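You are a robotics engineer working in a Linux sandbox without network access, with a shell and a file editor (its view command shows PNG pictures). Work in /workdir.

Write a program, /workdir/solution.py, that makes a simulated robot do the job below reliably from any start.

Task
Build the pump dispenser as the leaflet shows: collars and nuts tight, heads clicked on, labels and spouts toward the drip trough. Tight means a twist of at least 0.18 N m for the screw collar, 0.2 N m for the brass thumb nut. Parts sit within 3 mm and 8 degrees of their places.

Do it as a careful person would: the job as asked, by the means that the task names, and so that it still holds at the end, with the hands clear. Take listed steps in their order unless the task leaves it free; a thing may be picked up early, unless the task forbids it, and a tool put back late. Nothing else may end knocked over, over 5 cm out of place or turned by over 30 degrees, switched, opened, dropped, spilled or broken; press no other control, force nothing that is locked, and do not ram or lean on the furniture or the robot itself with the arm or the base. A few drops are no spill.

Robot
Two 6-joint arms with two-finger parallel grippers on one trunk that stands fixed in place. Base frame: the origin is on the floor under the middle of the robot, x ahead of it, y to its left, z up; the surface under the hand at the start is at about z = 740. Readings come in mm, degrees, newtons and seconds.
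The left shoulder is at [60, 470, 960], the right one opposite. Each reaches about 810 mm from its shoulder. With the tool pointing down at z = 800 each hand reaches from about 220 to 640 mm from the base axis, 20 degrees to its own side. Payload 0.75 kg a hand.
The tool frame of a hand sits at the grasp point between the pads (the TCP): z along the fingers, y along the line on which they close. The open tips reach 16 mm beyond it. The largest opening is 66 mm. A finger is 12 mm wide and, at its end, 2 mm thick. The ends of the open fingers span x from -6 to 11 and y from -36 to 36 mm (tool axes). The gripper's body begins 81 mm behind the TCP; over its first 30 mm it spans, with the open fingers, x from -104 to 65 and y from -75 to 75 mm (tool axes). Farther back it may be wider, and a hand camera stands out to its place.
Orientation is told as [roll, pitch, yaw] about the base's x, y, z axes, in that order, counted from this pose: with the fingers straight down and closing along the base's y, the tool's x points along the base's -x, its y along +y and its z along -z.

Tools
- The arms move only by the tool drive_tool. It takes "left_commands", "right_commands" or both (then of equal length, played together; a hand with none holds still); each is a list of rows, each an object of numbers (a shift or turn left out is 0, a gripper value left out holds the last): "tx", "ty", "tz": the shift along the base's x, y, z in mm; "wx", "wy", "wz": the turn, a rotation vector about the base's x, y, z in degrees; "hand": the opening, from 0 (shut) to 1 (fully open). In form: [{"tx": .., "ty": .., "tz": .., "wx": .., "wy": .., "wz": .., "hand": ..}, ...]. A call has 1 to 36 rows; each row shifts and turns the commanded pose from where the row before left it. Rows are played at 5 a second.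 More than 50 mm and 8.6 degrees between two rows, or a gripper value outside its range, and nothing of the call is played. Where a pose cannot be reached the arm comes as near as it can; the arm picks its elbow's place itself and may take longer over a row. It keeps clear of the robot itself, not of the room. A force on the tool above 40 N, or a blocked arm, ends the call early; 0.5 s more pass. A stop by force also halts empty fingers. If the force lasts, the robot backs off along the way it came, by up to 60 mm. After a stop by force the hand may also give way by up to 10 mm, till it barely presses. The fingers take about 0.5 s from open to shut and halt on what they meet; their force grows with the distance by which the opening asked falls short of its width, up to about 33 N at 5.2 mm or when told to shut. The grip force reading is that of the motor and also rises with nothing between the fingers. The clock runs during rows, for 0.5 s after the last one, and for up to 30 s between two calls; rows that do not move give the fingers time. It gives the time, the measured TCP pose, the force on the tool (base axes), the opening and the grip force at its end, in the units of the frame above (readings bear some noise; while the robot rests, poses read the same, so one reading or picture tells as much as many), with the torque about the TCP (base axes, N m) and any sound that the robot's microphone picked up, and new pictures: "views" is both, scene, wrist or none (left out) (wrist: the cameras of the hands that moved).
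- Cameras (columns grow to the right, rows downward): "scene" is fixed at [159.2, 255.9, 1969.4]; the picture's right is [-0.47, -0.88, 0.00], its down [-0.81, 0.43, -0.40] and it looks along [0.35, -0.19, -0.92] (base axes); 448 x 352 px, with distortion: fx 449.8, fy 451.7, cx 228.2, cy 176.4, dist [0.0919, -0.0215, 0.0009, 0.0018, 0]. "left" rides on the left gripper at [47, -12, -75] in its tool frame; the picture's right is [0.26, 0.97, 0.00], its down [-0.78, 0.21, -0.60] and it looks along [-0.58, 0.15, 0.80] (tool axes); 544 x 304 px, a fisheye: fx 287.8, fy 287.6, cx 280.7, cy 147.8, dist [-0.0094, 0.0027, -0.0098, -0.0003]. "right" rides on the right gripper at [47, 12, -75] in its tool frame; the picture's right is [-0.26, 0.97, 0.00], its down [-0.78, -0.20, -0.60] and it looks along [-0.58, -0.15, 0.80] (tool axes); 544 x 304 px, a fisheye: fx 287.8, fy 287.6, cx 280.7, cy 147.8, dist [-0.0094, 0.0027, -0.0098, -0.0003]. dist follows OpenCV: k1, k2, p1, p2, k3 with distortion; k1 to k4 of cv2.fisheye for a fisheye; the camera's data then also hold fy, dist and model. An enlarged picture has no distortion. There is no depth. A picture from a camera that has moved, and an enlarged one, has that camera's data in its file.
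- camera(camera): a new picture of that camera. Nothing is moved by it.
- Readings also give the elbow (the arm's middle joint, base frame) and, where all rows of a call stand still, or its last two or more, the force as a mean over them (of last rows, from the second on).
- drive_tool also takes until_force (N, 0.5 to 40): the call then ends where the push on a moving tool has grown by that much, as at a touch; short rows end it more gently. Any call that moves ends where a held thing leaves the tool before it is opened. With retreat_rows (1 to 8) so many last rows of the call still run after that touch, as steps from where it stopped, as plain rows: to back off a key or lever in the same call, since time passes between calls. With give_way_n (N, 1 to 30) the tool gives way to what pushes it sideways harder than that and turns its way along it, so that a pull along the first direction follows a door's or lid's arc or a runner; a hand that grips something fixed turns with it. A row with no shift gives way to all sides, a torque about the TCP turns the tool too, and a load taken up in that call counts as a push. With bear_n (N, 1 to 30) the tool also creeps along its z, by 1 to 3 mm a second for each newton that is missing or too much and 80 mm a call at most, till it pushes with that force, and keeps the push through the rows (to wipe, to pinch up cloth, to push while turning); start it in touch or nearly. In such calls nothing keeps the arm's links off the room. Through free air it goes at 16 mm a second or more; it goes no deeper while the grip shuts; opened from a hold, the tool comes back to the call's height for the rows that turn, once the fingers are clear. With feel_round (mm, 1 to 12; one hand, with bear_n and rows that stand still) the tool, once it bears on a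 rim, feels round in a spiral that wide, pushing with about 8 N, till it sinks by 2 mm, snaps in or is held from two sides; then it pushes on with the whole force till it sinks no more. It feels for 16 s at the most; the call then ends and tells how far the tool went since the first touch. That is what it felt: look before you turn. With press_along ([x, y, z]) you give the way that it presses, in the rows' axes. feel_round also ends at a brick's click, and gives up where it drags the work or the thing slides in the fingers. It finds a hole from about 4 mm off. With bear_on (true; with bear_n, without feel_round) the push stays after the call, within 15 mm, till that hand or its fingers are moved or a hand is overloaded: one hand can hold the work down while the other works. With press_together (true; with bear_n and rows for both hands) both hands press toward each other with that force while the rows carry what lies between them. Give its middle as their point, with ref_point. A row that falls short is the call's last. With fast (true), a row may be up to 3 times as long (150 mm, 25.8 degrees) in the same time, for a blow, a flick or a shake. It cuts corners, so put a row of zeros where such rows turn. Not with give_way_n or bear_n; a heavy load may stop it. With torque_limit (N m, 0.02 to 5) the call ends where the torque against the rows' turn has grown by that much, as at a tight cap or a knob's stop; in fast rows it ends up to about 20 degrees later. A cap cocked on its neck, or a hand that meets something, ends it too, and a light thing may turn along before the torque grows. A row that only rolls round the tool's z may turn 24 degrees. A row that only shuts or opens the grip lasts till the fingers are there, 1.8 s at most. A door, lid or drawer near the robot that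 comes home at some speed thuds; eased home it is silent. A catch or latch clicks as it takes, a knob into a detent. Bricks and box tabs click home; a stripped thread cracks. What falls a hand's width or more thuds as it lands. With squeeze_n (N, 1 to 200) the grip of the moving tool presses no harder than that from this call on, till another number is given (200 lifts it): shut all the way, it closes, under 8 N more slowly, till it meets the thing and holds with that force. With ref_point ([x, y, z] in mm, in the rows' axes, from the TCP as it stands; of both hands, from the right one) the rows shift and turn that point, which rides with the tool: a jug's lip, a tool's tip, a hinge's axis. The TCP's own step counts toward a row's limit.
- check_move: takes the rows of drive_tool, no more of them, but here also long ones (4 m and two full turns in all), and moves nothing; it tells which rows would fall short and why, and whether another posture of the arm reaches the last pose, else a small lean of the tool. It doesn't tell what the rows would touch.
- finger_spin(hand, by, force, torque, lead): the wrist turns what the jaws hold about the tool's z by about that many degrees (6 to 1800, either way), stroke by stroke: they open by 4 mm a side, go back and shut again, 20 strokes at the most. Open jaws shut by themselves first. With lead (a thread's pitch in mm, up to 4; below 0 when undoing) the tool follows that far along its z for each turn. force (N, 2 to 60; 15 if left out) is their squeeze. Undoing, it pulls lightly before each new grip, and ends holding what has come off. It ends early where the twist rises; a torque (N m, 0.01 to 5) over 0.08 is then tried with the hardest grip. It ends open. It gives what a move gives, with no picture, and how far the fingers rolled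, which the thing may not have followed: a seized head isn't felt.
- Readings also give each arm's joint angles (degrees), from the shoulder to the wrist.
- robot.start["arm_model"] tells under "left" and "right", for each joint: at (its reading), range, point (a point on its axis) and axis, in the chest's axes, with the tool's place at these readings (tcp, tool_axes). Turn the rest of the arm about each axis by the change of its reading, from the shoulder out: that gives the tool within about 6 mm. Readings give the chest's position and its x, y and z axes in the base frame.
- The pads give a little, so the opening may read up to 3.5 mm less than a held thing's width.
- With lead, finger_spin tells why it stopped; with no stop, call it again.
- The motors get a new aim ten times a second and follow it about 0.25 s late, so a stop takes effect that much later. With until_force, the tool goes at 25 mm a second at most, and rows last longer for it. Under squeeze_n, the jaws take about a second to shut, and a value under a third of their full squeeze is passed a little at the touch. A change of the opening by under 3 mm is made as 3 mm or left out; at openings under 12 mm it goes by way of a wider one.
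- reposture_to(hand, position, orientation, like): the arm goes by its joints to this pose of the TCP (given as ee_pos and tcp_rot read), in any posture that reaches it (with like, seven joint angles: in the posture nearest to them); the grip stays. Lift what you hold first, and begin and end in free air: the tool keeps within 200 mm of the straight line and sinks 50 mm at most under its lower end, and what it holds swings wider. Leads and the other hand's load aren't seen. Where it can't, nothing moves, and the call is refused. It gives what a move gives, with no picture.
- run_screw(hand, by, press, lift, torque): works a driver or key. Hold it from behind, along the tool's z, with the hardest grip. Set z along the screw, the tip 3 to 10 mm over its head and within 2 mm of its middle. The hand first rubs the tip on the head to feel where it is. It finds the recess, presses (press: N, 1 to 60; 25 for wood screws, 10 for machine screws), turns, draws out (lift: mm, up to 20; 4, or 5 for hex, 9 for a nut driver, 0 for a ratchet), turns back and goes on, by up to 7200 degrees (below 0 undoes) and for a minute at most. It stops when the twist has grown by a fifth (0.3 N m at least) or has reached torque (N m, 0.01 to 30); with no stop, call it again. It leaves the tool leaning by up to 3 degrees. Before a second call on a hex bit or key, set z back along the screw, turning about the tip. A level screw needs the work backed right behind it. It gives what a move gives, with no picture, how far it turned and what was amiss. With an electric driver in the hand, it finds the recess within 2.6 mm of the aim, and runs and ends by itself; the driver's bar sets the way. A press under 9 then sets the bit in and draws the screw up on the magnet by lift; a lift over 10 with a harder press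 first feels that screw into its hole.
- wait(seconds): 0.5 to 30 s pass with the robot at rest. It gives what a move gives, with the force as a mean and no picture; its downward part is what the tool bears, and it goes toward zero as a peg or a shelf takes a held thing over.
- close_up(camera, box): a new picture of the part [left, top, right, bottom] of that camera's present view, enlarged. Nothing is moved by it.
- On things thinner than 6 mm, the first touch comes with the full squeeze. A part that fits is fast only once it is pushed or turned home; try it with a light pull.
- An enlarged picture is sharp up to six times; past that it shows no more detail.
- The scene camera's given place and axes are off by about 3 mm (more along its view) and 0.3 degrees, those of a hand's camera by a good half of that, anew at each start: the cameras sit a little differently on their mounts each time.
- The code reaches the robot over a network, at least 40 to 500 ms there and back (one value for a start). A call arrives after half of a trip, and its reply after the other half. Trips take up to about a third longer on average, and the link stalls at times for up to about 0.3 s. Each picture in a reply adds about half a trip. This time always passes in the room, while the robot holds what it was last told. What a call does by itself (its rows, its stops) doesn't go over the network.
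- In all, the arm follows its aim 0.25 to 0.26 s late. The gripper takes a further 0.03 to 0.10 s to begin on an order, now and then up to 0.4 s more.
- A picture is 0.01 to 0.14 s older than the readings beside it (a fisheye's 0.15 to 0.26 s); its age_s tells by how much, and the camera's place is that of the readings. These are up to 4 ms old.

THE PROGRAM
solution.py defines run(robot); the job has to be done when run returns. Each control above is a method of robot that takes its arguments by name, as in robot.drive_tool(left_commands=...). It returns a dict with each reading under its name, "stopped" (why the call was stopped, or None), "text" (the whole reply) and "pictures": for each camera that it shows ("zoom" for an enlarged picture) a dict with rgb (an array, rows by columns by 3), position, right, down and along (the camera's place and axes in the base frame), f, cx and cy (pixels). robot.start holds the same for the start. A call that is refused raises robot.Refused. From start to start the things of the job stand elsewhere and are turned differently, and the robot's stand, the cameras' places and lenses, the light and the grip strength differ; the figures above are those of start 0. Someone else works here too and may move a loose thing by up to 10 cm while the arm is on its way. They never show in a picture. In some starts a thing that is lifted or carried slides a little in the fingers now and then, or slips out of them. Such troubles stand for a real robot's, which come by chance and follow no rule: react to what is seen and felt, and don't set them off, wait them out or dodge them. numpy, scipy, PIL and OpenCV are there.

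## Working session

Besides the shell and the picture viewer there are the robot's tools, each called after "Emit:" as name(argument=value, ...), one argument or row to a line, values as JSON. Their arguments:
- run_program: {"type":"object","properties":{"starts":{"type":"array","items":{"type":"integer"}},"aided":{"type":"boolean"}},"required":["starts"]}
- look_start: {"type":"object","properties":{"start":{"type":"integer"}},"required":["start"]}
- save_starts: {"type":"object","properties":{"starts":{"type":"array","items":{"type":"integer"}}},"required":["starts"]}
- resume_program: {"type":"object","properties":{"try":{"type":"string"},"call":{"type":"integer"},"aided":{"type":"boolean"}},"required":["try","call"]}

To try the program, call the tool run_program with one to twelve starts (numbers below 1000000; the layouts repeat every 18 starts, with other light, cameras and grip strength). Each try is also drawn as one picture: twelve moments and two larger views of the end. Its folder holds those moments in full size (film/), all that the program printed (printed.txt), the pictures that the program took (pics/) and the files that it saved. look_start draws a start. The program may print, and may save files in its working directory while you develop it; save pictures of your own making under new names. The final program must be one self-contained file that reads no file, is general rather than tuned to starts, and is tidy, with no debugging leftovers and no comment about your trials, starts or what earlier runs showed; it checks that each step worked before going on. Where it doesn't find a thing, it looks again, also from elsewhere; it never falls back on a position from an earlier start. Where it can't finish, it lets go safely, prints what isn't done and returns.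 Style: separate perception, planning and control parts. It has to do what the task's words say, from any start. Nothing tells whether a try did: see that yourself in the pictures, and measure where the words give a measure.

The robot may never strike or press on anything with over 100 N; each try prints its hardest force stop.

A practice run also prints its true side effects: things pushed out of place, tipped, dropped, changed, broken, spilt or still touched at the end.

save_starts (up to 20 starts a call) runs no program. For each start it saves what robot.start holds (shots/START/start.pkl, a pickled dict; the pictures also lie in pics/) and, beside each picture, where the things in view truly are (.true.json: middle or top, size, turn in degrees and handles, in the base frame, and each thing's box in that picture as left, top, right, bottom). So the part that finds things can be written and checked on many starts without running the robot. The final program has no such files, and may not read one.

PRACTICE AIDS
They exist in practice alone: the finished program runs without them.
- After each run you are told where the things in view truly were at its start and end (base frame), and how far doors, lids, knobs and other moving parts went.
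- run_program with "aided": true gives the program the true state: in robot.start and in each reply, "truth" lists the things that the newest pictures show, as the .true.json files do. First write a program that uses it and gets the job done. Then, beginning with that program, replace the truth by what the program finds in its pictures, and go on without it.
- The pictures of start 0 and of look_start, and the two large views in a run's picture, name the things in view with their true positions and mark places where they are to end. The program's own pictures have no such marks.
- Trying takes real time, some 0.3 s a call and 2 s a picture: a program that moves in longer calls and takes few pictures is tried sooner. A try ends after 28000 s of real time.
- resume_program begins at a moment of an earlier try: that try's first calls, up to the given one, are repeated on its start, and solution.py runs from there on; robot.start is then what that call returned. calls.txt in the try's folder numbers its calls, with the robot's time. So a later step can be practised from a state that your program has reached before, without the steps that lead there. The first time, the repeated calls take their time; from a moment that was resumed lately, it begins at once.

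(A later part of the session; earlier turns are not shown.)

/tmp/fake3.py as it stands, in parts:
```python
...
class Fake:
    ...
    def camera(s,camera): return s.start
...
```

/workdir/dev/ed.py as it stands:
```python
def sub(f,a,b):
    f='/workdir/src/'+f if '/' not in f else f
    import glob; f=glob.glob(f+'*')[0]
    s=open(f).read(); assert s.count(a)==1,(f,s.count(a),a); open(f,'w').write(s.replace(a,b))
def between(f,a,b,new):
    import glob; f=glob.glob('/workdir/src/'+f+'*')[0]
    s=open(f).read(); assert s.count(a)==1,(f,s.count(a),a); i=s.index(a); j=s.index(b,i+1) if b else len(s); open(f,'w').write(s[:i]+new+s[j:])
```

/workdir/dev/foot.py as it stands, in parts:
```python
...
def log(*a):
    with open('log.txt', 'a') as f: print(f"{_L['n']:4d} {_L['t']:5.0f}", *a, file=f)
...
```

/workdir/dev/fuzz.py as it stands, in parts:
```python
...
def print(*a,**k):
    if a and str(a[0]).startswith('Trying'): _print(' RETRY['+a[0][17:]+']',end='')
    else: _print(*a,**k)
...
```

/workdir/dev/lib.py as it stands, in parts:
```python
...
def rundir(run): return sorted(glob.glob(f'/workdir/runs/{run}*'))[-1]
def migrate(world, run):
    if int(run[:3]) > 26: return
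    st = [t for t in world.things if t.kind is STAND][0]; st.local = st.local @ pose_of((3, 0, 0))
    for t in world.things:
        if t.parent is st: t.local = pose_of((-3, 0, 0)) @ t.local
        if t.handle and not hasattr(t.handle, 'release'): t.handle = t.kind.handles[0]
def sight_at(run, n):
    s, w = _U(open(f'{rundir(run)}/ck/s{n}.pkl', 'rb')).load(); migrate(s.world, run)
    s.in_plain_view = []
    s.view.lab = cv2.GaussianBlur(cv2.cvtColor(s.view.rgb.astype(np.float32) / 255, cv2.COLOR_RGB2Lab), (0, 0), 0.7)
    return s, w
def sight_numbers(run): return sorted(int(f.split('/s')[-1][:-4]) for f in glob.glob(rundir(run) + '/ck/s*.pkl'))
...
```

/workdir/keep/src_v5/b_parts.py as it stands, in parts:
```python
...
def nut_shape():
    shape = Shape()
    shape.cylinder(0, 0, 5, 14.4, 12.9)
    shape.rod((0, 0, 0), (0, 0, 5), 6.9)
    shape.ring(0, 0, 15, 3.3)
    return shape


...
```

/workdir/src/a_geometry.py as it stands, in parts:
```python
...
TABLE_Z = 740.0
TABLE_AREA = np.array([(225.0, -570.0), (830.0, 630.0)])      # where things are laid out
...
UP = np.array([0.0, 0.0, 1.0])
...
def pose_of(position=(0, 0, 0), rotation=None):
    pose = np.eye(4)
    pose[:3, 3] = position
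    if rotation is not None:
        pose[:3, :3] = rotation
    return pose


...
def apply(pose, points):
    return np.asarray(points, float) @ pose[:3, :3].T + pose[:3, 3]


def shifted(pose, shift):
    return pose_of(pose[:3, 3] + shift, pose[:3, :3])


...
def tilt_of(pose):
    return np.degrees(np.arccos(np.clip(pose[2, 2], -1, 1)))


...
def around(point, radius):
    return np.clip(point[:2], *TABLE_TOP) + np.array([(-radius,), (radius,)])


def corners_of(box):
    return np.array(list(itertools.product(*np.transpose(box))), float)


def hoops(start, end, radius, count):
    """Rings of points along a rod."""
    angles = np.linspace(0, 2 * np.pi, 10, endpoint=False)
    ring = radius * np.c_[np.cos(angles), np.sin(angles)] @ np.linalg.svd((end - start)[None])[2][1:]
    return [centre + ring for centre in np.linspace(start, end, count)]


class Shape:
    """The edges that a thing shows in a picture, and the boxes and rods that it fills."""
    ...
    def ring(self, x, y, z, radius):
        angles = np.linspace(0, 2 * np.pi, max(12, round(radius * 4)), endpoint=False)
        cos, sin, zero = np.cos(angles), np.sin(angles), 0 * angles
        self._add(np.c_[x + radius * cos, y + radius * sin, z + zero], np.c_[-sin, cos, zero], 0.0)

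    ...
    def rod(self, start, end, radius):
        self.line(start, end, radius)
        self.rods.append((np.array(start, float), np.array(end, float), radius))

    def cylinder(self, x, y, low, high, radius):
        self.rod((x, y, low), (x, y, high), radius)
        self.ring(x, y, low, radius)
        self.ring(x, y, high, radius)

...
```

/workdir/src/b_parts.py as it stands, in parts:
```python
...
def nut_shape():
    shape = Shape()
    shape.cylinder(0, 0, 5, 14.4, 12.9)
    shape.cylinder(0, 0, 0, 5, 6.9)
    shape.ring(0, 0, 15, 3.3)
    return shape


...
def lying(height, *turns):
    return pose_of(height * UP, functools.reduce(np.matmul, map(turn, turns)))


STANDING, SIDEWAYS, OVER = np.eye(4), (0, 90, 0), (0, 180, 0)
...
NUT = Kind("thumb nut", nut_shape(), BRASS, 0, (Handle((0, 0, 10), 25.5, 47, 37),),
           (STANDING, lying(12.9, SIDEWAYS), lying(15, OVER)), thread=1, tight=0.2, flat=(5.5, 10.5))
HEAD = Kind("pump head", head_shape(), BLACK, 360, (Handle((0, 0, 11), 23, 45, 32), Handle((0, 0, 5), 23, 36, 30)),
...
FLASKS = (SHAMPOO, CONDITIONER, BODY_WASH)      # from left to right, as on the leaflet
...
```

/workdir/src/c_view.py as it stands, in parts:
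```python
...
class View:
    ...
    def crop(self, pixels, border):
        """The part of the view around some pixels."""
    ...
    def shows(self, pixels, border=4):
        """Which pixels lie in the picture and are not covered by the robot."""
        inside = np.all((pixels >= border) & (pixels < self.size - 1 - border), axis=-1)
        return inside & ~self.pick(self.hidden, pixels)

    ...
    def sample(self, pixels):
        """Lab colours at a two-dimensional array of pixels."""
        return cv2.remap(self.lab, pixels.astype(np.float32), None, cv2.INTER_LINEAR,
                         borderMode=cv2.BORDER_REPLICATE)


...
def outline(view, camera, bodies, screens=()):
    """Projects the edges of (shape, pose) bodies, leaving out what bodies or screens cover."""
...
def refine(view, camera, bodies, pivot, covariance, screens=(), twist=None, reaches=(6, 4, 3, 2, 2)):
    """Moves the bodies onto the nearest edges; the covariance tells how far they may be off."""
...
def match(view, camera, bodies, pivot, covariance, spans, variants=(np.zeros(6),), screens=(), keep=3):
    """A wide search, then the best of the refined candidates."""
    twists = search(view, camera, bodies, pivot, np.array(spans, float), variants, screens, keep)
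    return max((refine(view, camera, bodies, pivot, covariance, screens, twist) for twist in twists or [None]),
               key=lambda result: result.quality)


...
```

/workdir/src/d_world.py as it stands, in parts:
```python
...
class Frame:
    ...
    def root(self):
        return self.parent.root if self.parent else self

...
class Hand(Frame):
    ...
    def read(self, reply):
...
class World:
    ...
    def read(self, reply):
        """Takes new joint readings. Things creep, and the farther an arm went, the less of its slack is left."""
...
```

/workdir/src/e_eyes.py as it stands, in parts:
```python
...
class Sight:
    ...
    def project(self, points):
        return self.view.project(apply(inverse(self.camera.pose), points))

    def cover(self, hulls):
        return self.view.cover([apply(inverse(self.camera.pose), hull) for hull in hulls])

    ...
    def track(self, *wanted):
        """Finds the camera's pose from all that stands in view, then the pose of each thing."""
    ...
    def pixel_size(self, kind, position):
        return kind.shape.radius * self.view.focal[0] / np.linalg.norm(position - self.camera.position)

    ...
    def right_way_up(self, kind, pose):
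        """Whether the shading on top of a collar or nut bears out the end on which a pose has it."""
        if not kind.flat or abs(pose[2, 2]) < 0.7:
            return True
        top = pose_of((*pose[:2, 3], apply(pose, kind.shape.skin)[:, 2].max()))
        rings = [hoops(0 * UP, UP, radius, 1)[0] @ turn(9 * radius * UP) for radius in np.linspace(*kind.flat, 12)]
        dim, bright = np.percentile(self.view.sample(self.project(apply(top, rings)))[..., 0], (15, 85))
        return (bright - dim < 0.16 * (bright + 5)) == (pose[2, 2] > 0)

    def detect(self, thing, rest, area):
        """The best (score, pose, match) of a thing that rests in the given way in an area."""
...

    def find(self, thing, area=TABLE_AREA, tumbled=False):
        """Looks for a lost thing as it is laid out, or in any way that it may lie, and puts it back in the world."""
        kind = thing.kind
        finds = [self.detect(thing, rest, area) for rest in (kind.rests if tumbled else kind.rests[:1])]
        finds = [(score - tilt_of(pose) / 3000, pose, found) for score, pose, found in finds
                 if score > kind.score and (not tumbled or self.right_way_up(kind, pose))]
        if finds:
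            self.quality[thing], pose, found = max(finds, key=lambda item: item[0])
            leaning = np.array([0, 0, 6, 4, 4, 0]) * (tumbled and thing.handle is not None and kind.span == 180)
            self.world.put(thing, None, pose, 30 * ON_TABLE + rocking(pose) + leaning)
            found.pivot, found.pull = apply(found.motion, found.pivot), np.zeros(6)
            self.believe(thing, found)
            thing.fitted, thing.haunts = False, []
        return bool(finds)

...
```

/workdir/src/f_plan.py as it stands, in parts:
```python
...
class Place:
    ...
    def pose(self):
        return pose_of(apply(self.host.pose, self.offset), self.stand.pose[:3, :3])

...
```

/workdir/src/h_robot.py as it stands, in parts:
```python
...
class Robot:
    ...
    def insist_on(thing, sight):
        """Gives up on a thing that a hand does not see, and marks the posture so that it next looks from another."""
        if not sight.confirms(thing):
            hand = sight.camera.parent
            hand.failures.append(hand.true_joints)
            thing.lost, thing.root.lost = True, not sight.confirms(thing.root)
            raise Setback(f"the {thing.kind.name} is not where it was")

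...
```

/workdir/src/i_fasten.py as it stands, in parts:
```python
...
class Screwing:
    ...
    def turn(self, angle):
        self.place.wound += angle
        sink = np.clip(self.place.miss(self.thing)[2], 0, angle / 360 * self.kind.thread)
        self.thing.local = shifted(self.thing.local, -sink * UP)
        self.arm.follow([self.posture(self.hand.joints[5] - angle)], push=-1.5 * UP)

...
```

View /workdir/view/a.png

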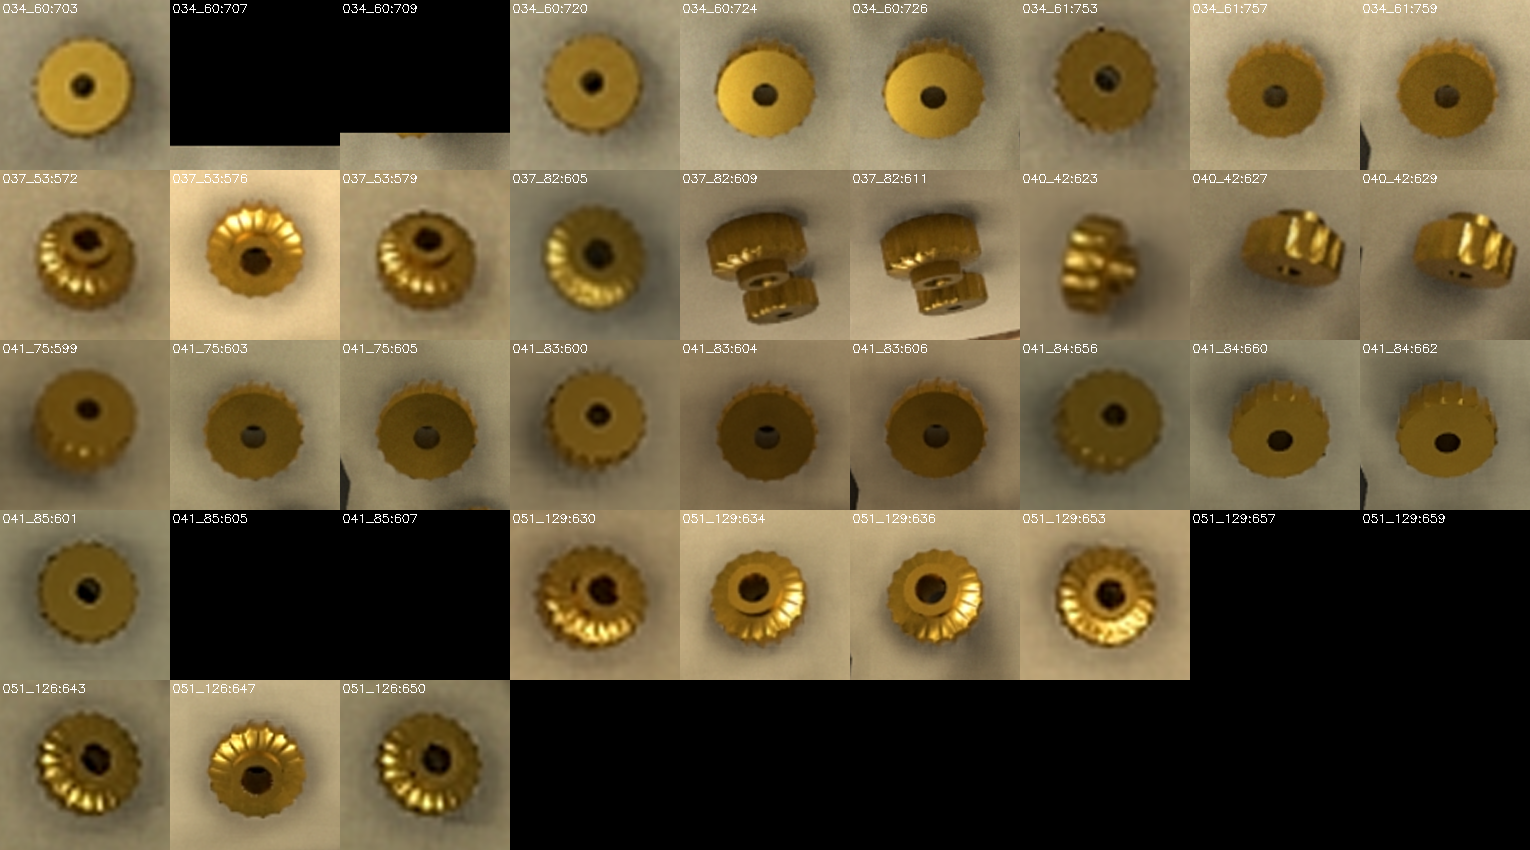

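```bash
cd /workdir; cat > /tmp/tn2.py <<'E'
exec(open('/workdir/dev/lib.py').read())
cases=[('037_start53',576,(483,-326)),('037_start82',609,(426,-270)),('037_start82',611,(426,-270)),('051_start129',634,(484,-300)),('051_start129',636,(484,-300)),('051_start126',647,(583,-303)),('051_start126',689,(583,-303)),('051_start126',643,(583,-303)),('037_start53',572,(483,-326)),('051_start129',630,(484,-300))]
def mk(low=5,boss=6.9,bh=5,hole=None,ringb=True):
    shape = Shape()
    shape.cylinder(0, 0, low, 14.4, 12.9)
    if ringb: shape.cylinder(0, 0, 0, bh, boss)
    else:
        shape.rod((0,0,0),(0,0,bh),boss); shape.ring(0,0,0,boss)
    shape.ring(0, 0, 15, 3.3)
    if hole: shape.ring(0,0,0,hole)
    return shape
S=[]
for run,n,p in cases:
    s,w=sight_at(run,n); S.append((s,shifted(lying(15,OVER),(*p,TABLE_Z))))
def fitq(s,pose,shape):
    piv=pose[:3,3]
    return match(s.view.crop(s.project(piv+corners_of([-np.ones(3),np.ones(3)])*30),10),s.camera.pose,[(shape,pose)],piv,np.diag([100,100,9,4,4,1.]),8*np.eye(6)[:2])
base=mk(5.5,6.5,3,4.1)
S=[(s,fitq(s,p,base).motion@p) for s,p in S]
def q(shape): return np.array([refine(s.view,s.camera.pose,[(shape,p)],p[:3,3],np.diag([100,100,9,4,4,1.]),reaches=(3,2,2)).quality for s,p in S])
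for a in [(5,6.9,5,None),(5,6.9,5,4.1),(5,6.5,5,4.1),(5,6.5,3,4.1),(5,6.5,3.5,4.1),(5,6.5,4,4.1),(5,6.5,2.5,4.1),(5,6.2,3,4.1),(5,6.8,3,4.1),(5,6.5,3,3.8),(5,6.5,3,4.4),(5.5,6.5,3,4.1),(6,6.5,3,4.1),(5,6.5,5,4.0,False),(5,6.8,5,4.0,False)]:
    x=q(mk(*a)); print(a,x,x.mean().round(3))
ims=[]
for s,p in S:
    c=s.project(p[:3,3][None]-(0,0,7))[0]; r=s.pixel_size(NUT,p[:3,3])*1.2; k=150/r
    im=cv2.warpAffine(s.view.rgb[...,::-1],np.array([[k,0,150-c[0]*k],[0,k,150-c[1]*k]]),(300,300),flags=cv2.INTER_CUBIC)
    for u in outline(s.view,s.camera.pose,[(base,p)]).pixels: cv2.circle(im,tuple(((u-c)*k+150).round().astype(int)),1,(255,0,0),-1)
    ims.append(im)
cv2.imwrite('view/a.png',np.vstack([np.hstack(ims[:5]),np.hstack(ims[5:])]))
E
rm -f view/a.png; python /tmp/tn2.py
```

```text
(5, 6.9, 5, None) [0.6  0.7  0.7  0.67 0.62 0.61 0.71 0.54 0.65 0.64] 0.644
(5, 6.9, 5, 4.1) [0.62 0.71 0.7  0.7  0.65 0.64 0.71 0.57 0.65 0.66] 0.661
(5, 6.5, 5, 4.1) [0.61 0.69 0.65 0.59 0.52 0.61 0.68 0.57 0.66 0.62] 0.621
(5, 6.5, 3, 4.1) [0.61 0.65 0.62 0.61 0.55 0.61 0.65 0.57 0.64 0.61] 0.612
(5, 6.5, 3.5, 4.1) [0.61 0.66 0.62 0.59 0.53 0.61 0.67 0.57 0.64 0.61] 0.613
(5, 6.5, 4, 4.1) [0.61 0.69 0.65 0.59 0.53 0.6  0.69 0.57 0.64 0.61] 0.619
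(5, 6.5, 2.5, 4.1) [0.61 0.66 0.65 0.61 0.55 0.62 0.65 0.57 0.63 0.6 ] 0.616
(5, 6.2, 3, 4.1) [0.6  0.61 0.59 0.56 0.5  0.61 0.64 0.58 0.63 0.61] 0.593
(5, 6.8, 3, 4.1) [0.61 0.68 0.66 0.67 0.62 0.63 0.67 0.56 0.62 0.64] 0.637
(5, 6.5, 3, 3.8) [0.61 0.66 0.63 0.61 0.53 0.61 0.68 0.58 0.65 0.63] 0.618
(5, 6.5, 3, 4.4) [0.57 0.65 0.6  0.58 0.52 0.57 0.62 0.55 0.62 0.61] 0.588
(5.5, 6.5, 3, 4.1) [0.61 0.67 0.63 0.62 0.55 0.62 0.65 0.57 0.65 0.61] 0.617
(6, 6.5, 3, 4.1) [0.62 0.64 0.59 0.62 0.55 0.61 0.63 0.55 0.66 0.6 ] 0.607
(5, 6.5, 5, 4.0, False) [0.64 0.71 0.67 0.61 0.53 0.65 0.7  0.63 0.69 0.66] 0.649
(5, 6.8, 5, 4.0, False) [0.66 0.74 0.72 0.7  0.64 0.67 0.72 0.62 0.67 0.67] 0.682
```

View /workdir/view/a.png

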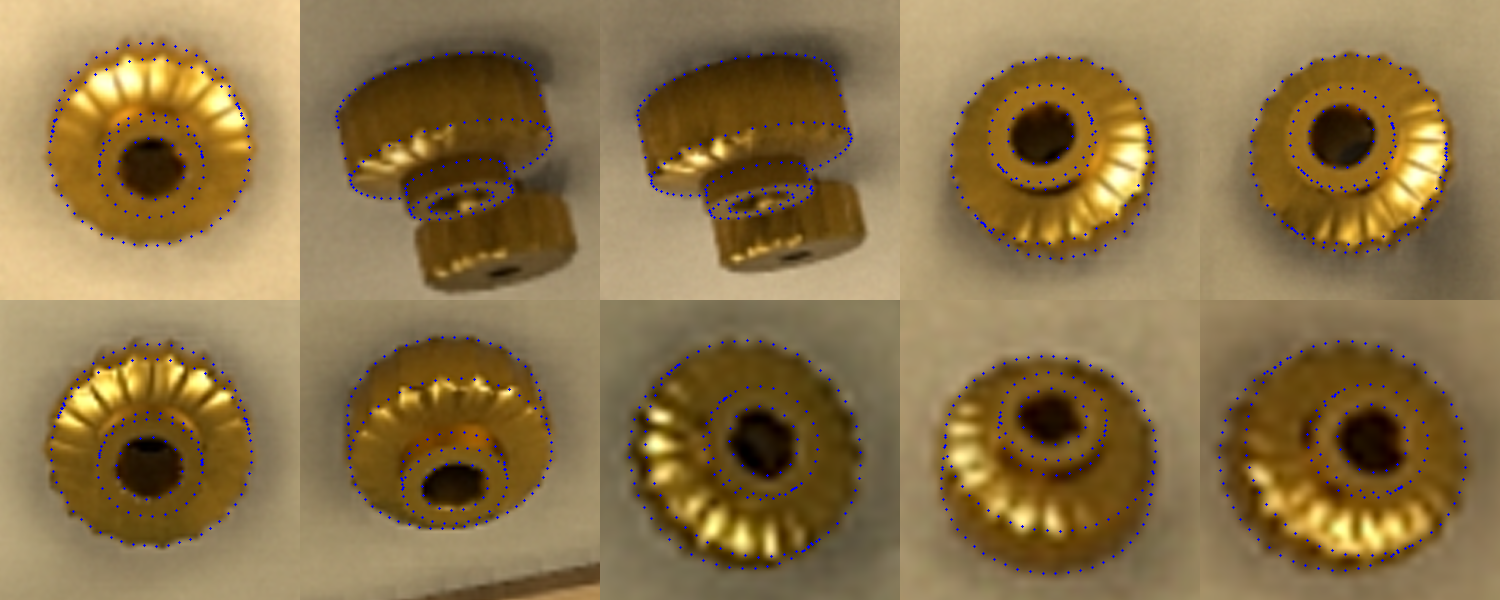

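```bash
cd /workdir; sed -n '/^class Thing/,/^class Hand/p' src/d_world.py; sed -n '136,260p' src/h_robot.py; grep -n "def around" -A5 src/*.py; grep -n "def plan_look" -A28 src/f_plan.py
```

```text
class Thing(Frame):
    def __init__(self, world, kind):
        super().__init__(world, None, np.eye(4), np.ones(6))
        self.kind, self.lost, self.fitted = kind, True, False
        self.handle = kind.handles[0] if kind.handles else None
        self.haunts = []        # (parent, local pose) pairs that it may have dropped into
        world.things.append(self)

    @property
    def known(self):
        return not self.lost and (not isinstance(self.parent, Thing) or self.parent.known)

    @property
    def loose(self):
        return self.handle is not None and self.parent is None

    @property
    def body(self):
        return self.kind.shape, self.pose

    @property
    def skin(self):
        return apply(self.pose, self.kind.shape.skin)

    @property
    def grip_point(self):
        return apply(self.pose, self.handle.point)


class Hand(Frame):

    def pick(self, carry):
        arm, thing = self.grasp(carry), carry.thing
        arm.hand.held, thing.fitted, thing.haunts = thing, False, [(thing.parent, thing.local)]
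        self.world.hand_over(thing, arm.hand)
        pads = arm.hand.pose @ pose_of(PAD)
        if thing.kind is BAR and arm.hand.opening < BAR_WEB:
            roll = roll_of(arm.hand.pose) * unit(np.cross(pads[:3, 1], UP))
            thing.local = inverse(arm.hand.pose) @ twist_about(thing.grip_point, np.r_[0, 0, 0, roll]) @ thing.pose
        self.world.loosen(thing, (0.7, 2, 0.5, 1.5, 1.5, 2), pads)
        miss = np.r_[(pads[:3, 3] - thing.grip_point), 0, 0, 0]
        across = np.r_[pads[:3, 1], 0, 0, 0] / (2 if thing.handle in thing.kind.handles[1:] else 0.3)
        self.world.measure(thing, arm.hand, thing.grip_point, np.outer(across, across), across * (across @ miss))
        arm.go(shifted(arm.hand.pose, thing.kind.lift * UP))
        return arm

    def release(self, arm, thing):
        """Opens the fingers a little and backs off a thing."""
        arm.set_opening(thing.handle.release)
        arm.go(arm.hand.pose @ pose_of(-(way_out(arm.hand.pose, thing) + 15) * UP))
        self.world.loosen(thing, (1, 1, 2, 1.5, 1.5, 2))

    def set_down(self, arm, spots):
        """Puts the held thing on the first of some spots that the hand gets to."""
        thing = arm.hand.held
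        goals = (easiest_goal(self.world, arm.hand, spot, 30) for spot in spots)
        goal = next((goal for goal in goals if goal is not None), None)
        if goal is None:
            raise Setback(f"there is nowhere to put the {thing.kind.name}")

        def tool(height):
            pose = resting(thing.kind, levelled(goal @ inverse(thing.local)) @ thing.local) @ inverse(thing.local)
            return shifted(above_table(pose, thing.handle.release), height * UP)

        arm.travel(tool(18))
        arm.look(thing)
        arm.go(tool(-1), 8, push=TOUCH)
        self.world.hand_over(thing, None)
        arm.hand.held = None
        self.release(arm, thing)
        settled = resting(thing.kind, thing.pose)
        if tilt_of(settled) < 45:
            settled = upright(*thing.position[:2], yaw=yaw_of(thing.pose))
        self.world.loosen(thing, np.array([1, 1, 5, 5, 5, 0.5]) * (1 + abs(tilt_of(thing.pose) - tilt_of(settled)) / 6))
        self.world.constrain(thing, None, settled, 100 * ON_TABLE + rocking(settled))
        thing.lost = not arm.look(thing).confirms(thing)

    def shift(self, thing, keep_clear=NO_POINTS):
        """Moves a thing to a free spot near the builder; False if there is no way."""
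        plan = plan_shift(self.world, thing, keep_clear)
        if plan:
            self.set_down(self.pick(plan[0]), plan[1:])
        return bool(plan)

    def insert(self, arm, place):
        """Lowers the held part into a place. Where it lands on a rim, it is lifted and tried a little aside."""
        thing, world = arm.hand.held, self.world
        wanted, grip = [thing, place.stand, place.host], thing.local
        goal = easiest_goal(world, arm.hand, place.pose, place.rise)
        if goal is None:
            raise Setback(f"the {thing.kind.name} cannot be put in as it is held")
        spin, hover = yaw_of(goal) - yaw_of(place.pose), max(place.rims[0] + 15, 45)

        def tool(height, aside=(0, 0)):
            if np.linalg.norm(twist_between(grip, thing.local)[3:]) > 12:
                raise Setback(f"the {thing.kind.name} has turned in the fingers")
            return shifted(spun(place.pose, spin), (*aside, height)) @ inverse(thing.local)

        def sinks(aim, below, pace=6):
            arm.go(aim, pace, push=TOUCH)
            return place.miss(thing)[2] < below

        def get_past(rim):
            misses = []
            while len(misses) < 18:
                aside = next_aim(misses)
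                if not sinks(tool(rim + 4, aside), rim + 16, 15):
                    break
                arm.align(lambda: tool(rim + 4, aside), wanted, 1.0, 3)
                misses.append(place.miss(thing)[:2])
                if sinks(tool(max(rim - 8, -2), aside), rim - 2.5):
                    if rim > place.rims[-1] or rim < place.proud + 10 or sinks(tool(-2.5, aside), 5):
                        return
                arm.allow_for_slip()
            world.loosen(place.host, 1.5 * ON_TABLE)
            raise Setback(f"the {thing.kind.name} does not go in")

        if thing.kind.thread:
            spin += WRIST_TURN - arm.hand.readings_for(tool(0))[5]
        thing.haunts += place.haunts(spin)
        for crosswise in (0, 90 * np.sign(arm.hand.readings_for(tool(0))[5]))[thing.kind is BAR:]:
            arm.travel(spun(tool(hover), crosswise))        # a part may hide the stand unless it is held crosswise
            sight = arm.look(*wanted)
            if sight.confirms(place.stand) or place.stand in sight.quality:
                break
        self.insist_on(place.stand, sight)
        if crosswise:
            arm.go(tool(hover), 45)
        for rim in place.rims:
            get_past(rim)
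        world.hand_over(thing, place.host)
        arm.hand.held, place.thing, place.wound, place.fast = None, thing, 0.0, False
        world.loosen(thing, (1, 1, 1, 1, 1, 1))
        world.constrain(thing, place.host, spun(place.pose, spin), (0.6, 0.6, 100, 1, 1, 100))

    def drag(self, stand, drag):
        """Pulls the stand a little at a time, and leaves off if the fingers ride up the pocket's wall."""
        arm = self.use(drag.hand.side)
        arm.travel(stand.pose @ drag.hook @ pose_of(-55 * UP), 0)
        arm.align(lambda: stand.pose @ drag.hook @ pose_of(-55 * UP), [stand], 4, 3)
        arm.go(stand.pose @ drag.hook, 15)
        start, slack = arm.hand.pose, 20 * unit(drag.shift)
        for pull in np.linspace(0, drag.shift + slack, 3 + int(np.linalg.norm(drag.shift) / 40))[1:]:
            arm.go(shifted(start, pull), 12, push=6 * unit(drag.shift) - 6 * UP)
            if arm.hand.position[2] > start[2, 3] + 10:
                break
        moved = (arm.hand.position - start[:3, 3]) * (1, 1, 0) - slack
        arm.go(shifted(start, moved), push=TOUCH)
        arm.go(arm.hand.pose @ pose_of(-55 * UP))
        self.world.put(stand, None, shifted(stand.pose, moved), (8, 8, 0.15, 0.15, 0.15, 8))
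        stand.lost = not arm.look(stand).confirms(stand)


src/a_geometry.py:116:def around(point, radius):
src/a_geometry.py-117-    return np.clip(point[:2], *TABLE_TOP) + np.array([(-radius,), (radius,)])
src/a_geometry.py-118-
src/a_geometry.py-119-
src/a_geometry.py-120-def corners_of(box):
src/a_geometry.py-121-    return np.array(list(itertools.product(*np.transpose(box))), float)
217:def plan_look(hands, point, azimuth=None):
218-    """A (hand, tool pose) to look at a point: from above, or closely along an azimuth."""
219-    from_above = itertools.product((320, 380, 440), (0,), (25, 35, 45, 55, 65))
220-    from_aside = itertools.product((245, 290), (0, 25, -25, 50, -50), (35, 45, 55))
221-    for (distance, slew, slant), hand in itertools.product(from_above if azimuth is None else from_aside, hands):
222-        along = heading(point - shoulder(hand.side)) if azimuth is None else azimuth
223-        tool = viewpoint(hand, point, along + slew, distance, slant)
224-        if strain(hand, tool) < 2 and lowest(tool, FULL_OPENING) > TABLE_Z + 180:
225-            return hand, tool
226-    return None
227-
228-
229-@dataclass
230-class Carry:
231-    """A way for a hand to take a thing to a goal."""
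232-    cost: float
233-    hand: Hand
234-    thing: Thing
235-    handle: Handle = None
236-    grip: np.ndarray = None     # the tool's pose in the thing's frame
237-
238-
239-def grip_pose(handle, pad, azimuth, pitch, roll):
240-    """With a roll, the fingers go deeper, so that the upper one still gets hold of its edge."""
241-    rotation = tool_rotation(azimuth, pitch, roll)
242-    deeper = max(handle.width / 2 * np.sin(np.radians(abs(roll))) - 2, 0)
243-    return pose_of(handle.point - rotation @ (pad - deeper * UP), rotation)
244-
245-
```

```bash
cd /workdir/dev; python - <<'E'
from ed import *
sub('b','''    shape.cylinder(0, 0, 0, 5, 6.9)
    shape.ring(0, 0, 15, 3.3)
''','''    shape.rod((0, 0, 0), (0, 0, 5), 6.9)
    for z, radius in ((0, 6.9), (0, 4), (15, 3.3)):
        shape.ring(0, 0, z, radius)
''')
E
cd /workdir; cat > dev/tn3.py <<'E'
exec(open('/workdir/dev/lib.py').read())
cases=[('034_start60',703,(278,13),0),('034_start60',720,(318,-31),0),('034_start61',753,(408,-447),0),('037_start53',572,(483,-326),180),('037_start53',579,(483,-326),180),('037_start82',605,(426,-270),180),('040_start42',623,(420,289),90),('041_start75',599,(508,-318),0),('041_start83',600,(407,-149),0),('041_start84',656,(511,-360),0),('041_start85',601,(327,14),0),('051_start129',630,(484,-300),180),('051_start129',653,(317,-57),180),('051_start126',643,(583,-303),180),('051_start126',671,(583,-303),180),('051_start126',685,(583,-303),180)]
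def flatness(s,kind,pose,radii,pc):
    skin=kind.shape.skin
    top = pose_of((*pose[:2, 3], apply(pose, skin[np.hypot(*skin.T[:2])>radii[1]])[:, 2].max()))
    rings = [hoops(0 * UP, UP, radius, 1)[0] @ turn(9 * radius * UP) for radius in np.linspace(*radii, 12)]
    dim, bright = np.percentile(s.view.sample(s.project(apply(top, rings)))[..., 0], (pc,100-pc))
    return (bright-dim)/(bright+5)
for run,n,p,tilt in cases:
    for m in [m for m in sight_numbers(run) if m>=n][:2]:
        s,w=sight_at(run,m); P=np.array([*p,748.])
        if not s.view.shows(s.project(P[None]),25)[0]: continue
        for t in s.world.things: t.haunts=[]; t.mistaken=[]
        nuts=[t for t in s.world.things if t.kind is NUT]
        nut=([t for t in nuts if t.lost] or sorted(nuts,key=lambda t:np.linalg.norm(t.position-P)))[0]; nut.lost=True
        out=[]
        for rest in NUT.rests:
            sc,pose,found=s.detect(nut,rest,around(P,30))
            out.append('-' if pose is None else f'{sc:.2f}'+('' if 45<tilt_of(pose)<135 else ' fl '+' '.join(f'{flatness(s,NUT,pose,*a):.2f}' for a in (((5.5,10.5),15),((5.5,10.5),8),((7,10.5),12)))))
        print(run,m,'scene' if s.camera is s.world.scene else 'hand ',f'{tilt:3d}',' | '.join(out))
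E
python dev/tn3.py
```

```text
034_start60 703 scene   0 0.62 fl 0.05 0.06 0.06 | 0.40 | 0.46 fl 0.05 0.07 0.06
034_start60 720 scene   0 0.80 fl 0.05 0.06 0.05 | 0.56 | 0.58 fl 0.05 0.06 0.05
034_start60 724 hand    0 0.20 fl 0.43 0.68 0.46 | 0.47 | 0.24 fl 0.29 0.34 0.32
034_start61 753 scene   0 0.86 fl 0.02 0.03 0.03 | 0.43 | 0.61 fl 0.02 0.03 0.03
034_start61 757 hand    0 0.18 fl 0.36 0.55 0.41 | 0.36 | 0.27 fl 0.10 0.13 0.12
037_start53 572 scene 180 0.76 fl 0.34 0.48 0.36 | 0.63 | 0.67 fl 0.47 0.71 0.47
037_start53 576 hand  180 0.31 fl 0.42 0.73 0.46 | 0.45 | 0.64 fl 0.25 0.43 0.39
037_start53 579 scene 180 0.76 fl 0.34 0.47 0.35 | 0.61 | 0.63 fl 0.38 0.51 0.39
037_start53 583 hand  180 0.27 fl 0.47 0.57 0.49 | 0.30 | 0.27 fl 0.55 0.62 0.60
037_start82 605 scene 180 0.76 fl 0.38 0.47 0.46 | 0.51 | 0.62 fl 0.42 0.49 0.47
037_start82 609 hand  180 0.34 fl 0.49 0.60 0.53 | 0.39 | 0.71 fl 0.42 0.48 0.41
040_start42 623 scene  90 0.43 fl 0.48 0.56 0.52 | 0.55 | 0.45 fl 0.44 0.53 0.44
040_start42 627 hand   90 0.31 fl 0.39 0.45 0.43 | 0.75 | 0.24 fl 0.33 0.40 0.34
041_start75 599 scene   0 0.68 fl 0.02 0.02 0.02 | 0.66 | 0.53 fl 0.01 0.02 0.02
041_start75 603 hand    0 0.28 fl 0.15 0.24 0.19 | 0.34 | 0.45 fl 0.10 0.16 0.14
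041_start83 600 scene   0 0.71 fl 0.06 0.06 0.06 | 0.51 | 0.53 fl 0.06 0.07 0.06
041_start83 604 hand    0 0.21 fl 0.11 0.28 0.22 | 0.36 | 0.16 fl 0.12 0.41 0.27
041_start84 656 scene   0 0.69 fl 0.01 0.02 0.01 | 0.53 | 0.50 fl 0.01 0.02 0.01
041_start84 660 hand    0 0.63 fl 0.02 0.03 0.03 | 0.41 | 0.25 fl 0.02 0.03 0.03
041_start85 601 scene   0 0.87 fl 0.04 0.04 0.04 | 0.46 | 0.62 fl 0.04 0.04 0.04
051_start129 630 scene 180 0.73 fl 0.44 0.54 0.49 | 0.64 | 0.69 fl 0.29 0.46 0.41
051_start129 634 hand  180 0.36 fl 0.36 0.62 0.42 | 0.45 | 0.28 fl 0.59 0.86 0.52
051_start129 653 scene 180 0.79 fl 0.41 0.50 0.50 | 0.60 | 0.78 fl 0.41 0.50 0.50
051_start126 643 scene 180 0.78 fl 0.17 0.38 0.33 | 0.61 | 0.62 fl 0.18 0.40 0.34
051_start126 647 hand  180 0.28 fl 0.55 0.72 0.56 | 0.45 | 0.66 fl 0.18 0.27 0.25
051_start126 671 scene 180 0.79 fl 0.25 0.39 0.34 | 0.64 | 0.61 fl 0.24 0.38 0.34
051_start126 675 hand  180 0.27 fl 0.40 0.59 0.47 | 0.45 | 0.29 fl 0.59 0.78 0.68
051_start126 685 scene 180 0.76 fl 0.25 0.39 0.34 | 0.63 | 0.60 fl 0.24 0.37 0.34
051_start126 689 hand  180 0.19 fl 0.55 0.77 0.58 | 0.42 | 0.33 fl 0.47 0.77 0.59
```

```bash
cd /workdir/dev; python - <<'E'
from ed import *
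sub('b','flat=(5.5, 10.5))','flat=(7, 10.5))')
sub('d','''        self.haunts = []        # (parent, local pose) pairs that it may have dropped into
''','''        self.haunts = []        # (parent, local pose) pairs that it may have dropped into
        self.refuted = []       # the poses in which a hand has looked for it in vain since it was last held
''')
sub('e','''        top = pose_of((*pose[:2, 3], apply(pose, kind.shape.skin)[:, 2].max()))
''','''        rim = kind.shape.skin[np.linalg.norm(kind.shape.skin[:, :2], axis=1) > kind.flat[1]]
        top = pose_of((*pose[:2, 3], apply(pose, rim)[:, 2].max()))
''')
sub('e','[..., 0], (15, 85))','[..., 0], (12, 88))')
sub('e','''    def find(self, thing, area=TABLE_AREA, tumbled=False):
''','''    def likelihood(self, thing, pose):
        """Favours a pose that accounts for much of a thing's colour, is upright and hasn't been refuted twice."""
        silhouette = self.cover([apply(pose, hull) for hull in thing.kind.shape.hulls])
        coloured = np.count_nonzero(silhouette & cv2.inRange(self.colours, *thing.kind.colour))
        alike = [old for old in thing.refuted[1:]
                 if np.linalg.norm((old - pose)[:3, 3]) < 40 and abs(tilt_of(old) - tilt_of(pose)) < 45]
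        return 0.5 * np.log(coloured + 20) - tilt_of(pose) / 3000 - 0.1 * len(alike)

    def find(self, thing, area=TABLE_AREA, tumbled=False):
''')
sub('e','''        finds = [(score - tilt_of(pose) / 3000, pose, found) for score, pose, found in finds
''','''        finds = [(score, pose, found) for score, pose, found in finds
''')
sub('e','''max(finds, key=lambda item: item[0])
''','''max(finds, key=lambda item: item[0] + self.likelihood(thing, item[1]))
''')
sub('h','''            thing.lost, thing.root.lost = True, not''','''            thing.refuted.append(thing.pose)
            thing.lost, thing.root.lost = True, not''')
sub('h','''        arm.hand.held, thing.fitted, thing.haunts = thing, False, [(thing.parent, thing.local)]
''','''        arm.hand.held, thing.fitted, thing.haunts, thing.refuted = thing, False, [(thing.parent, thing.local)], []
''')
E
cd /workdir; sed -i 's/^def migrate(world, run):$/def migrate(world, run):\n    for t in world.things: t.refuted = getattr(t, "refuted", []); t.haunts = getattr(t, "haunts", [])/' dev/lib.py dev/foot.py
cat > dev/tfind.py <<'E'
exec(open('/workdir/dev/lib.py').read())
import re
def short(t): return t.kind.name.split()[0 if t.kind in FLASKS else -1][:5]
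for f in sorted(glob.glob('/workdir/runs/0[3-9]*/log.txt')):
    run=f.split('/')[-2]; ns=set(sight_numbers(run)); cnt={}
    for l in open(f):
        m=re.match(r' *(\d+) +\d+ +find (\w+) +([\d.]+) \[(.*)\] (-?\d+) (\d+)',l)
        if not m or int(m[1]) not in ns or m[2] in ('stand','troug','tube','rack'): continue
        cnt[m[2]]=cnt.get(m[2],0)+1
        if cnt[m[2]]>3: continue
        P=np.array(m[4].split(),float)
        try:
            s,w=sight_at(run,int(m[1])); s.track()
            t=[t for t in s.world.things if short(t)==m[2] and t.lost][0]; t.refuted=[]
            out=[]
            for rest in t.kind.rests:
                sc,pose,found=s.detect(t,rest,around(P,80))
                if pose is not None and sc>t.kind.score: out.append((sc+s.likelihood(t,pose),sc,round(tilt_of(pose)),s.right_way_up(t.kind,pose),t.kind.rests.index(rest) if False else [r is rest for r in t.kind.rests].index(True)))
            ok=sorted([o for o in out if o[3]],reverse=True)
            old=max(ok,key=lambda o:o[1]-o[2]/3000) if ok else None
            print(run,m[1],m[2],'was',m[6],'now',ok and ok[0][2],'' if not ok or old is ok[0] else 'CHANGED',' '.join(f'[r{o[4]} {o[1]:.2f} {o[0]-ok[0][0]:.2f}]' for o in ok),flush=True)
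        except Exception as e: print(run,m[1],repr(e)[:80])
E
timeout 560 python dev/tfind.py
```

```text
032_start105 285 colla was 0 now 0  [r0 0.93 0.00]
032_start41 380 colla was 0 now 0  [r0 0.94 0.00]
032_start41 762 head was 0 now 0  [r0 0.95 0.00] [r2 0.90 -0.11]
033_start37 333 colla was 0 now 0  [r0 0.93 0.00]
033_start40 153 condi was 90 now 90  [r1 0.78 0.00] [r2 0.68 -0.10]
033_start48 515 colla was 0 now 0  [r0 0.95 0.00]
034_start56 92 shamp was 0 now 0  [r0 0.82 0.00]
034_start60 155 condi was 90 now 90  [r1 0.62 0.00]
034_start60 156 body was 0 now 0  [r0 0.81 0.00]
034_start60 176 condi was 90 now 90  [r1 0.69 0.00]
034_start60 346 colla was 0 now 0  [r0 0.95 0.00]
034_start60 379 colla was 0 now 0  [r0 0.94 0.00]
034_start60 703 nut was 0 now 0  [r0 0.62 0.00]
034_start60 720 nut was 0 now 0  [r0 0.79 0.00] [r1 0.56 -0.58]
034_start60 907 head was 0 now 0  [r0 0.96 0.00] [r2 0.87 -0.16]
034_start60 926 head was 180 now 180  [r2 0.89 0.00] [r0 0.76 -0.08]
034_start60 947 head was 90 now 90  [r3 0.86 0.00] [r1 0.85 -0.21]
034_start61 49 body was 0 now 0  [r0 0.82 0.00]
034_start61 95 condi was 90 now 90  [r1 0.89 0.00]
034_start61 198 colla was 0 now 0  [r0 0.94 0.00]
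034_start61 753 nut was 0 now 0  [r0 0.86 0.00]
034_start61 769 nut was 0 now 0  [r0 0.86 0.00]
034_start63 223 body was 0 now 0  [r0 0.84 0.00]
034_start63 371 colla was 0 now 0  [r0 0.95 0.00]
034_start63 388 colla was 0 now 0  [r0 0.94 0.00]
034_start63 889 head was 0 now 0  [r0 0.87 0.00]
034_start63 923 head was 0 now 0  [r0 0.95 0.00] [r2 0.85 -0.16]
034_start63 925 head was 0 now 0  [r0 0.94 0.00] [r2 0.72 -0.30]
034_start64 48 shamp was 0 now 0  [r0 0.76 0.00] [r1 0.63 -0.28]
034_start64 350 colla was 0 now 0  [r0 0.87 0.00]
034_start64 412 colla was 0 now 0  [r0 0.85 0.00] [r2 0.83 -0.09]
037_start52 269 colla was 0 now 0  [r0 0.95 0.00]
037_start53 572 nut was 90 now 180  [r2 0.67 0.00] [r1 0.63 -0.07]
037_start53 579 nut was 180 now 180  [r2 0.69 0.00] [r1 0.61 -0.11]
037_start66 769 head was 0 now 0  [r0 0.95 0.00] [r2 0.73 -0.30]
037_start72 48 condi was 90 now 90  [r1 0.78 0.00]
037_start72 184 condi was 0 now 0  [r0 0.72 0.00]
037_start72 602 colla was 90 now 90  [r1 0.72 0.00]
037_start72 609 colla was 90 now 90  [r1 0.69 0.00]
037_start72 616 colla was 90 now 90  [r1 0.71 0.00]
037_start82 605 nut was 180 now 180  [r2 0.63 0.00] [r1 0.56 -0.19]
040_start123 58 colla was 0 now 0  [r0 0.95 0.00]
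040_start42 623 nut was 90 now 90  [r1 0.59 0.00]
040_start42 920 head was 0 now 0  [r0 0.82 0.00] [r2 0.86 -0.04]
040_start42 922 head was 180 now 180  [r2 0.83 0.00] [r0 0.69 -0.09]
040_start42 962 head was 90 now 90  [r3 0.88 0.00] [r1 0.75 -0.35]
040_start65 94 colla was 0 now 0  [r0 0.93 0.00] [r1 0.69 -0.29]
040_start76 33 shamp was 0 now 0  [r0 0.91 0.00]
040_start76 769 head was 0 now 0  [r0 0.94 0.00] [r2 0.69 -0.34]
040_start90 299 colla was 0 now 0  [r0 0.93 0.00]
041_start68 293 colla was 0 now 0  [r0 0.94 0.00]
041_start75 599 nut was 0 now 0  [r0 0.68 0.00] [r1 0.66 -0.09]
041_start77 304 colla was 0 now 0  [r0 0.93 0.00]
041_start83 48 body was 90 now 90  [r1 0.88 0.00] [r2 0.59 -0.29]
041_start83 600 nut was 0 now 0  [r0 0.73 0.00] [r1 0.51 -0.34]
041_start84 656 nut was 0 now 0  [r0 0.69 0.00] [r1 0.53 -0.26]
041_start85 62 body was 0 now 0  [r0 0.89 0.00]
041_start85 601 nut was 0 now 0  [r0 0.87 0.00]
041_start86 37 condi was 90 now 90  [r1 0.78 0.00]
041_start86 232 colla was 0 now 0  [r0 0.94 0.00]
041_start86 300 head was 0 now 0  [r0 0.94 0.00] [r2 0.72 -0.30]
041_start86 302 colla was 0 now 0  [r0 0.94 0.00]
041_start86 384 colla was 0 now 0  [r0 0.94 0.00]
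045_start65 48 body was 90 now 90  [r2 0.73 0.00]
048_start81 555 bar was 0 now 0  [r1 0.96 0.00] [r0 0.89 -0.07]
049_start81 555 bar was 0 now 0  [r1 0.95 0.00] [r0 0.88 -0.08]
050_start120 50 shamp was 90 now 90  [r1 0.84 0.00]
050_start120 201 shamp was 90 now 90  [r1 0.86 0.00]
050_start120 226 shamp was 90 now 90  [r1 0.83 0.00]
050_start121 162 condi was 0 now 0  [r0 0.79 0.00] [r2 0.65 -0.31]
050_start151 53 body was 0 now 0  [r0 0.87 0.00]
050_start159 81 colla was 0 now 0  [r0 0.93 0.00]
050_start160 33 condi was 90 now 90  [r2 0.86 0.00] [r1 0.63 -0.24]
051_start126 643 nut was 90 now 180 CHANGED [r2 0.62 0.00] [r1 0.62 -0.08]
051_start126 650 nut was 90 now 180 CHANGED [r2 0.62 0.00] [r1 0.60 -0.08]
051_start126 657 nut was 90 now 180 CHANGED [r2 0.63 0.00] [r1 0.61 -0.09]
051_start129 630 nut was 90 now 180  [r2 0.69 0.00] [r1 0.63 -0.11]
051_start129 653 nut was 180 now 180  [r2 0.78 0.00] [r1 0.59 -0.34]
051_start130 226 body was 0 now 0  [r0 0.88 0.00]
051_start130 921 head was 0 now 0  [r0 0.94 0.00] [r2 0.77 -0.24]
051_start133 1006 head was 0 now 0  [r0 0.95 0.00] [r2 0.75 -0.28]
```

```bash
cd /workdir; python - <<'E'
import re,glob
for f in sorted(glob.glob('/workdir/runs/0[2-9]*/log.txt')):
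    prev=None
    for l in open(f):
        m=re.match(r' *(\d+) +\d+ +find (\w+) +([\d.]+) \[(.*)\] (-?\d+) (\d+)',l)
        if m:
            if prev and int(m[1])==int(prev[1])+1 and m[2]==prev[2] and (m[2]=='head' or m[6]!=prev[6]): print(f.split('/')[-2],prev[0],'=>',m[3],m[4],m[5],m[6])
            prev=m
E
grep -v "move\|opening\|miss" runs/051_start129/log.txt | cut -c1-190 | awk '$1>=620 && $1<=700'
```

```text
032_start41  762  1414   find head 0.95 [650. -61. 740.] -8 0 => 0.89 650. -62. 740. -8 0
034_start60  907  1982   find head 0.96 [ 588. -118.  740.] -11 0 => 0.88  589. -118.  740. -11 0
034_start60  926  2018   find head 0.83 [ 469. -196.  762.] -99 180 => 0.79  469. -196.  763. -99 180
034_start63  889  1539   find head 0.87 [454. -67. 740.] 34 0 => 0.80 454. -67. 740. 34 0
034_start63  923  1589   find head 0.95 [ 468. -105.  740.] -35 0 => 0.90  468. -105.  740. -35 0
034_start63  924  1589   find head 0.90 [ 468. -105.  740.] -35 0 => 0.94 460. -32. 740. 27 0
034_start63  925  1589   find head 0.94 [460. -32. 740.] 27 0 => 0.90 460. -32. 740. 27 0
037_start66  769  1453   find head 0.95 [ 613. -223.  740.] -9 0 => 0.92  613. -223.  740. -9 0
040_start42  920  1595   find head 0.82 [493. 119. 740.] -38 0 => 0.80 493. 118. 740. -38 0
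040_start42  921  1595   find head 0.80 [493. 118. 740.] -38 0 => 0.77 483. 158. 762. 4 180
040_start42  922  1595   find head 0.77 [483. 158. 762.] 4 180 => 0.70 483. 158. 762. 5 180
040_start42  962  1667   find head 0.85 [410. 362. 751.] 5 90 => 0.82 410. 362. 751. 5 90
040_start76  769  1566   find head 0.94 [ 588. -374.  740.] -11 0 => 0.93  588. -374.  740. -10 0
041_start86  300   529   find head 0.94 [435. -24. 740.] 6 0 => 0.89 435. -24. 740. 6 0
051_start126  701  1134   find nut 0.78 [ 584. -303.  740.] -17 0 => 0.52  573. -304.  753. 2 90
051_start126  783  1270   find nut 0.77 [ 584. -303.  740.] 67 0 => 0.54  573. -304.  753. 1 90
051_start129  630  1095   find nut 0.54 [ 489. -305.  753.] 16 90 => 0.60  484. -300.  755. 80 180
051_start130  921  1624   find head 0.94 [284.  50. 740.] -35 0 => 0.93 284.  50. 740. -35 0
051_start133 1006  1795   find head 0.95 [242. 120. 740.] 26 0 => 0.91 242. 120. 740. 26 0
 620  1080   look 0.1s  nut 0.58 d0.6/0.1 | nut62
 622  1081   look 0.1s  nut 0.58 d0.2/0.1 | nut65
 625  1087   > drive_tool {'fast': True} heard: thud | stopped in row 8 (right hand): the held thing left the tool; the commanded pose is now the measured one
 625  1087 SETBACK the thumb nut slipped out of the fingers
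 625  1087 RECOVER ck ['nut']
 630  1095   look 0.0s  | hea96 hea94 hea95
 630  1095   find nut 0.54 [ 489. -305.  753.] 16 90
 631  1095   find nut 0.60 [ 484. -300.  755.] 80 180
 631  1095 PICK right nut [ 484. -300.  755.] cost 4.1 tilt 142
 634  1102   look 0.7s  nut 0.67 d2.6/0.8 | nut71 hea87
 636  1105   look 0.5s  nut 0.61 d0.5/0.4 | nut70
 638  1108   look 0.5s  nut 0.57 d0.7/0.7 | nut63
 640  1110   look 0.5s  nut 0.56 d0.3/0.7 | nut63
 642  1112   look 0.3s  nut 0.58 d0.2/1.2 | nut63
 646  1120   look 0.4s  nut 0.69 d5.5/11.0 | sta61 rac78
 650  1126   look 0.3s  nut 0.35 d2.9/0.6 | 
 650  1126 SETDOWN [327.9 -76.4] LOST
 650  1126 RECOVER ck ['nut']
 653  1132   look 0.2s  | sta80 tro94 bod80 con35 bar80 tub73 hea81 hea95 hea95
 653  1132   find nut 0.70 [317. -57. 755.] -151 180
 654  1132   find nut False [317. -57. 755.] -151 180
 654  1132 PICK right nut [ 533. -283.  740.] cost 0.3 tilt 0
 657  1139   look 0.6s  nut 0.57 d1.0/1.7 | 
 659  1141   look 0.3s  nut 0.52 d1.0/0.3 | 
 661  1144   look 0.3s  nut 0.57 d0.3/0.1 | 
 663  1146   look 0.4s  nut 0.57 d0.3/0.1 | 
 667  1155   look 0.4s  nut 0.68 d0.3/3.1 | sta70 hea84
 671  1161   look 0.9s  nut 0.56 d0.4/0.3 | sta70 tro74
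 671  1161 SETDOWN [326.8  11.9] 
 671  1161 PICK left nut [317. -57. 755.] cost 2.7 tilt 129
 676  1179   look 1.5s  nut 0.72 d1.7/1.6 | sta89 tro71 lea97 nut76 hea70 hea82
 677  1182   > drive_tool  left hand out of reach, approached as far as the arm can: row 4 (row 4: the arm would meet the robot's body; short by 4.0 mm and 0.0 degrees)
 677  1182 SETBACK the left arm stopped: out of reach
 677  1182 PICK left nut [317. -57. 755.] cost 2.9 tilt 130
 681  1193   look 1.0s  nut 0.72 d1.1/2.3 | sta58 tro65 lea77 nut75 hea72 hea69
 683  1196   look 0.6s  nut 0.69 d0.4/0.5 | sta90 lea97 nut78 hea66 hea57
 684  1199   > drive_tool  the left wrist leant on something, up to 17 N
 685  1199   look 0.6s  nut 0.69 d0.2/0.3 | sta81 lea97 nut78 hea64 hea71
 686  1201   > drive_tool  left hand out of reach, approached as far as the arm can: row 3 (row 3: the arm would meet the robot's body; short by 6.0 mm and 0.0 degrees) | the left wrist lean
 686  1201 SETBACK the left arm stopped: out of reach
 686  1201 PICK left nut [317. -57. 755.] cost 3.6 tilt 142
 687  1208   > drive_tool {'fast': True} the left wrist leant on something, up to 13 N
 690  1212   look 0.6s  nut 0.59 d0.6/0.8 | nut70
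 692  1215   look 0.1s  nut 0.51 d0.4/0.1 | nut47
 694  1217   look 0.1s  nut 0.54 d0.3/0.1 | nut50
 696  1219   look 0.1s  nut 0.57 d0.8/0.2 | nut50
 698  1221   look 0.1s  nut 0.60 d0.3/0.1 | nut47
```

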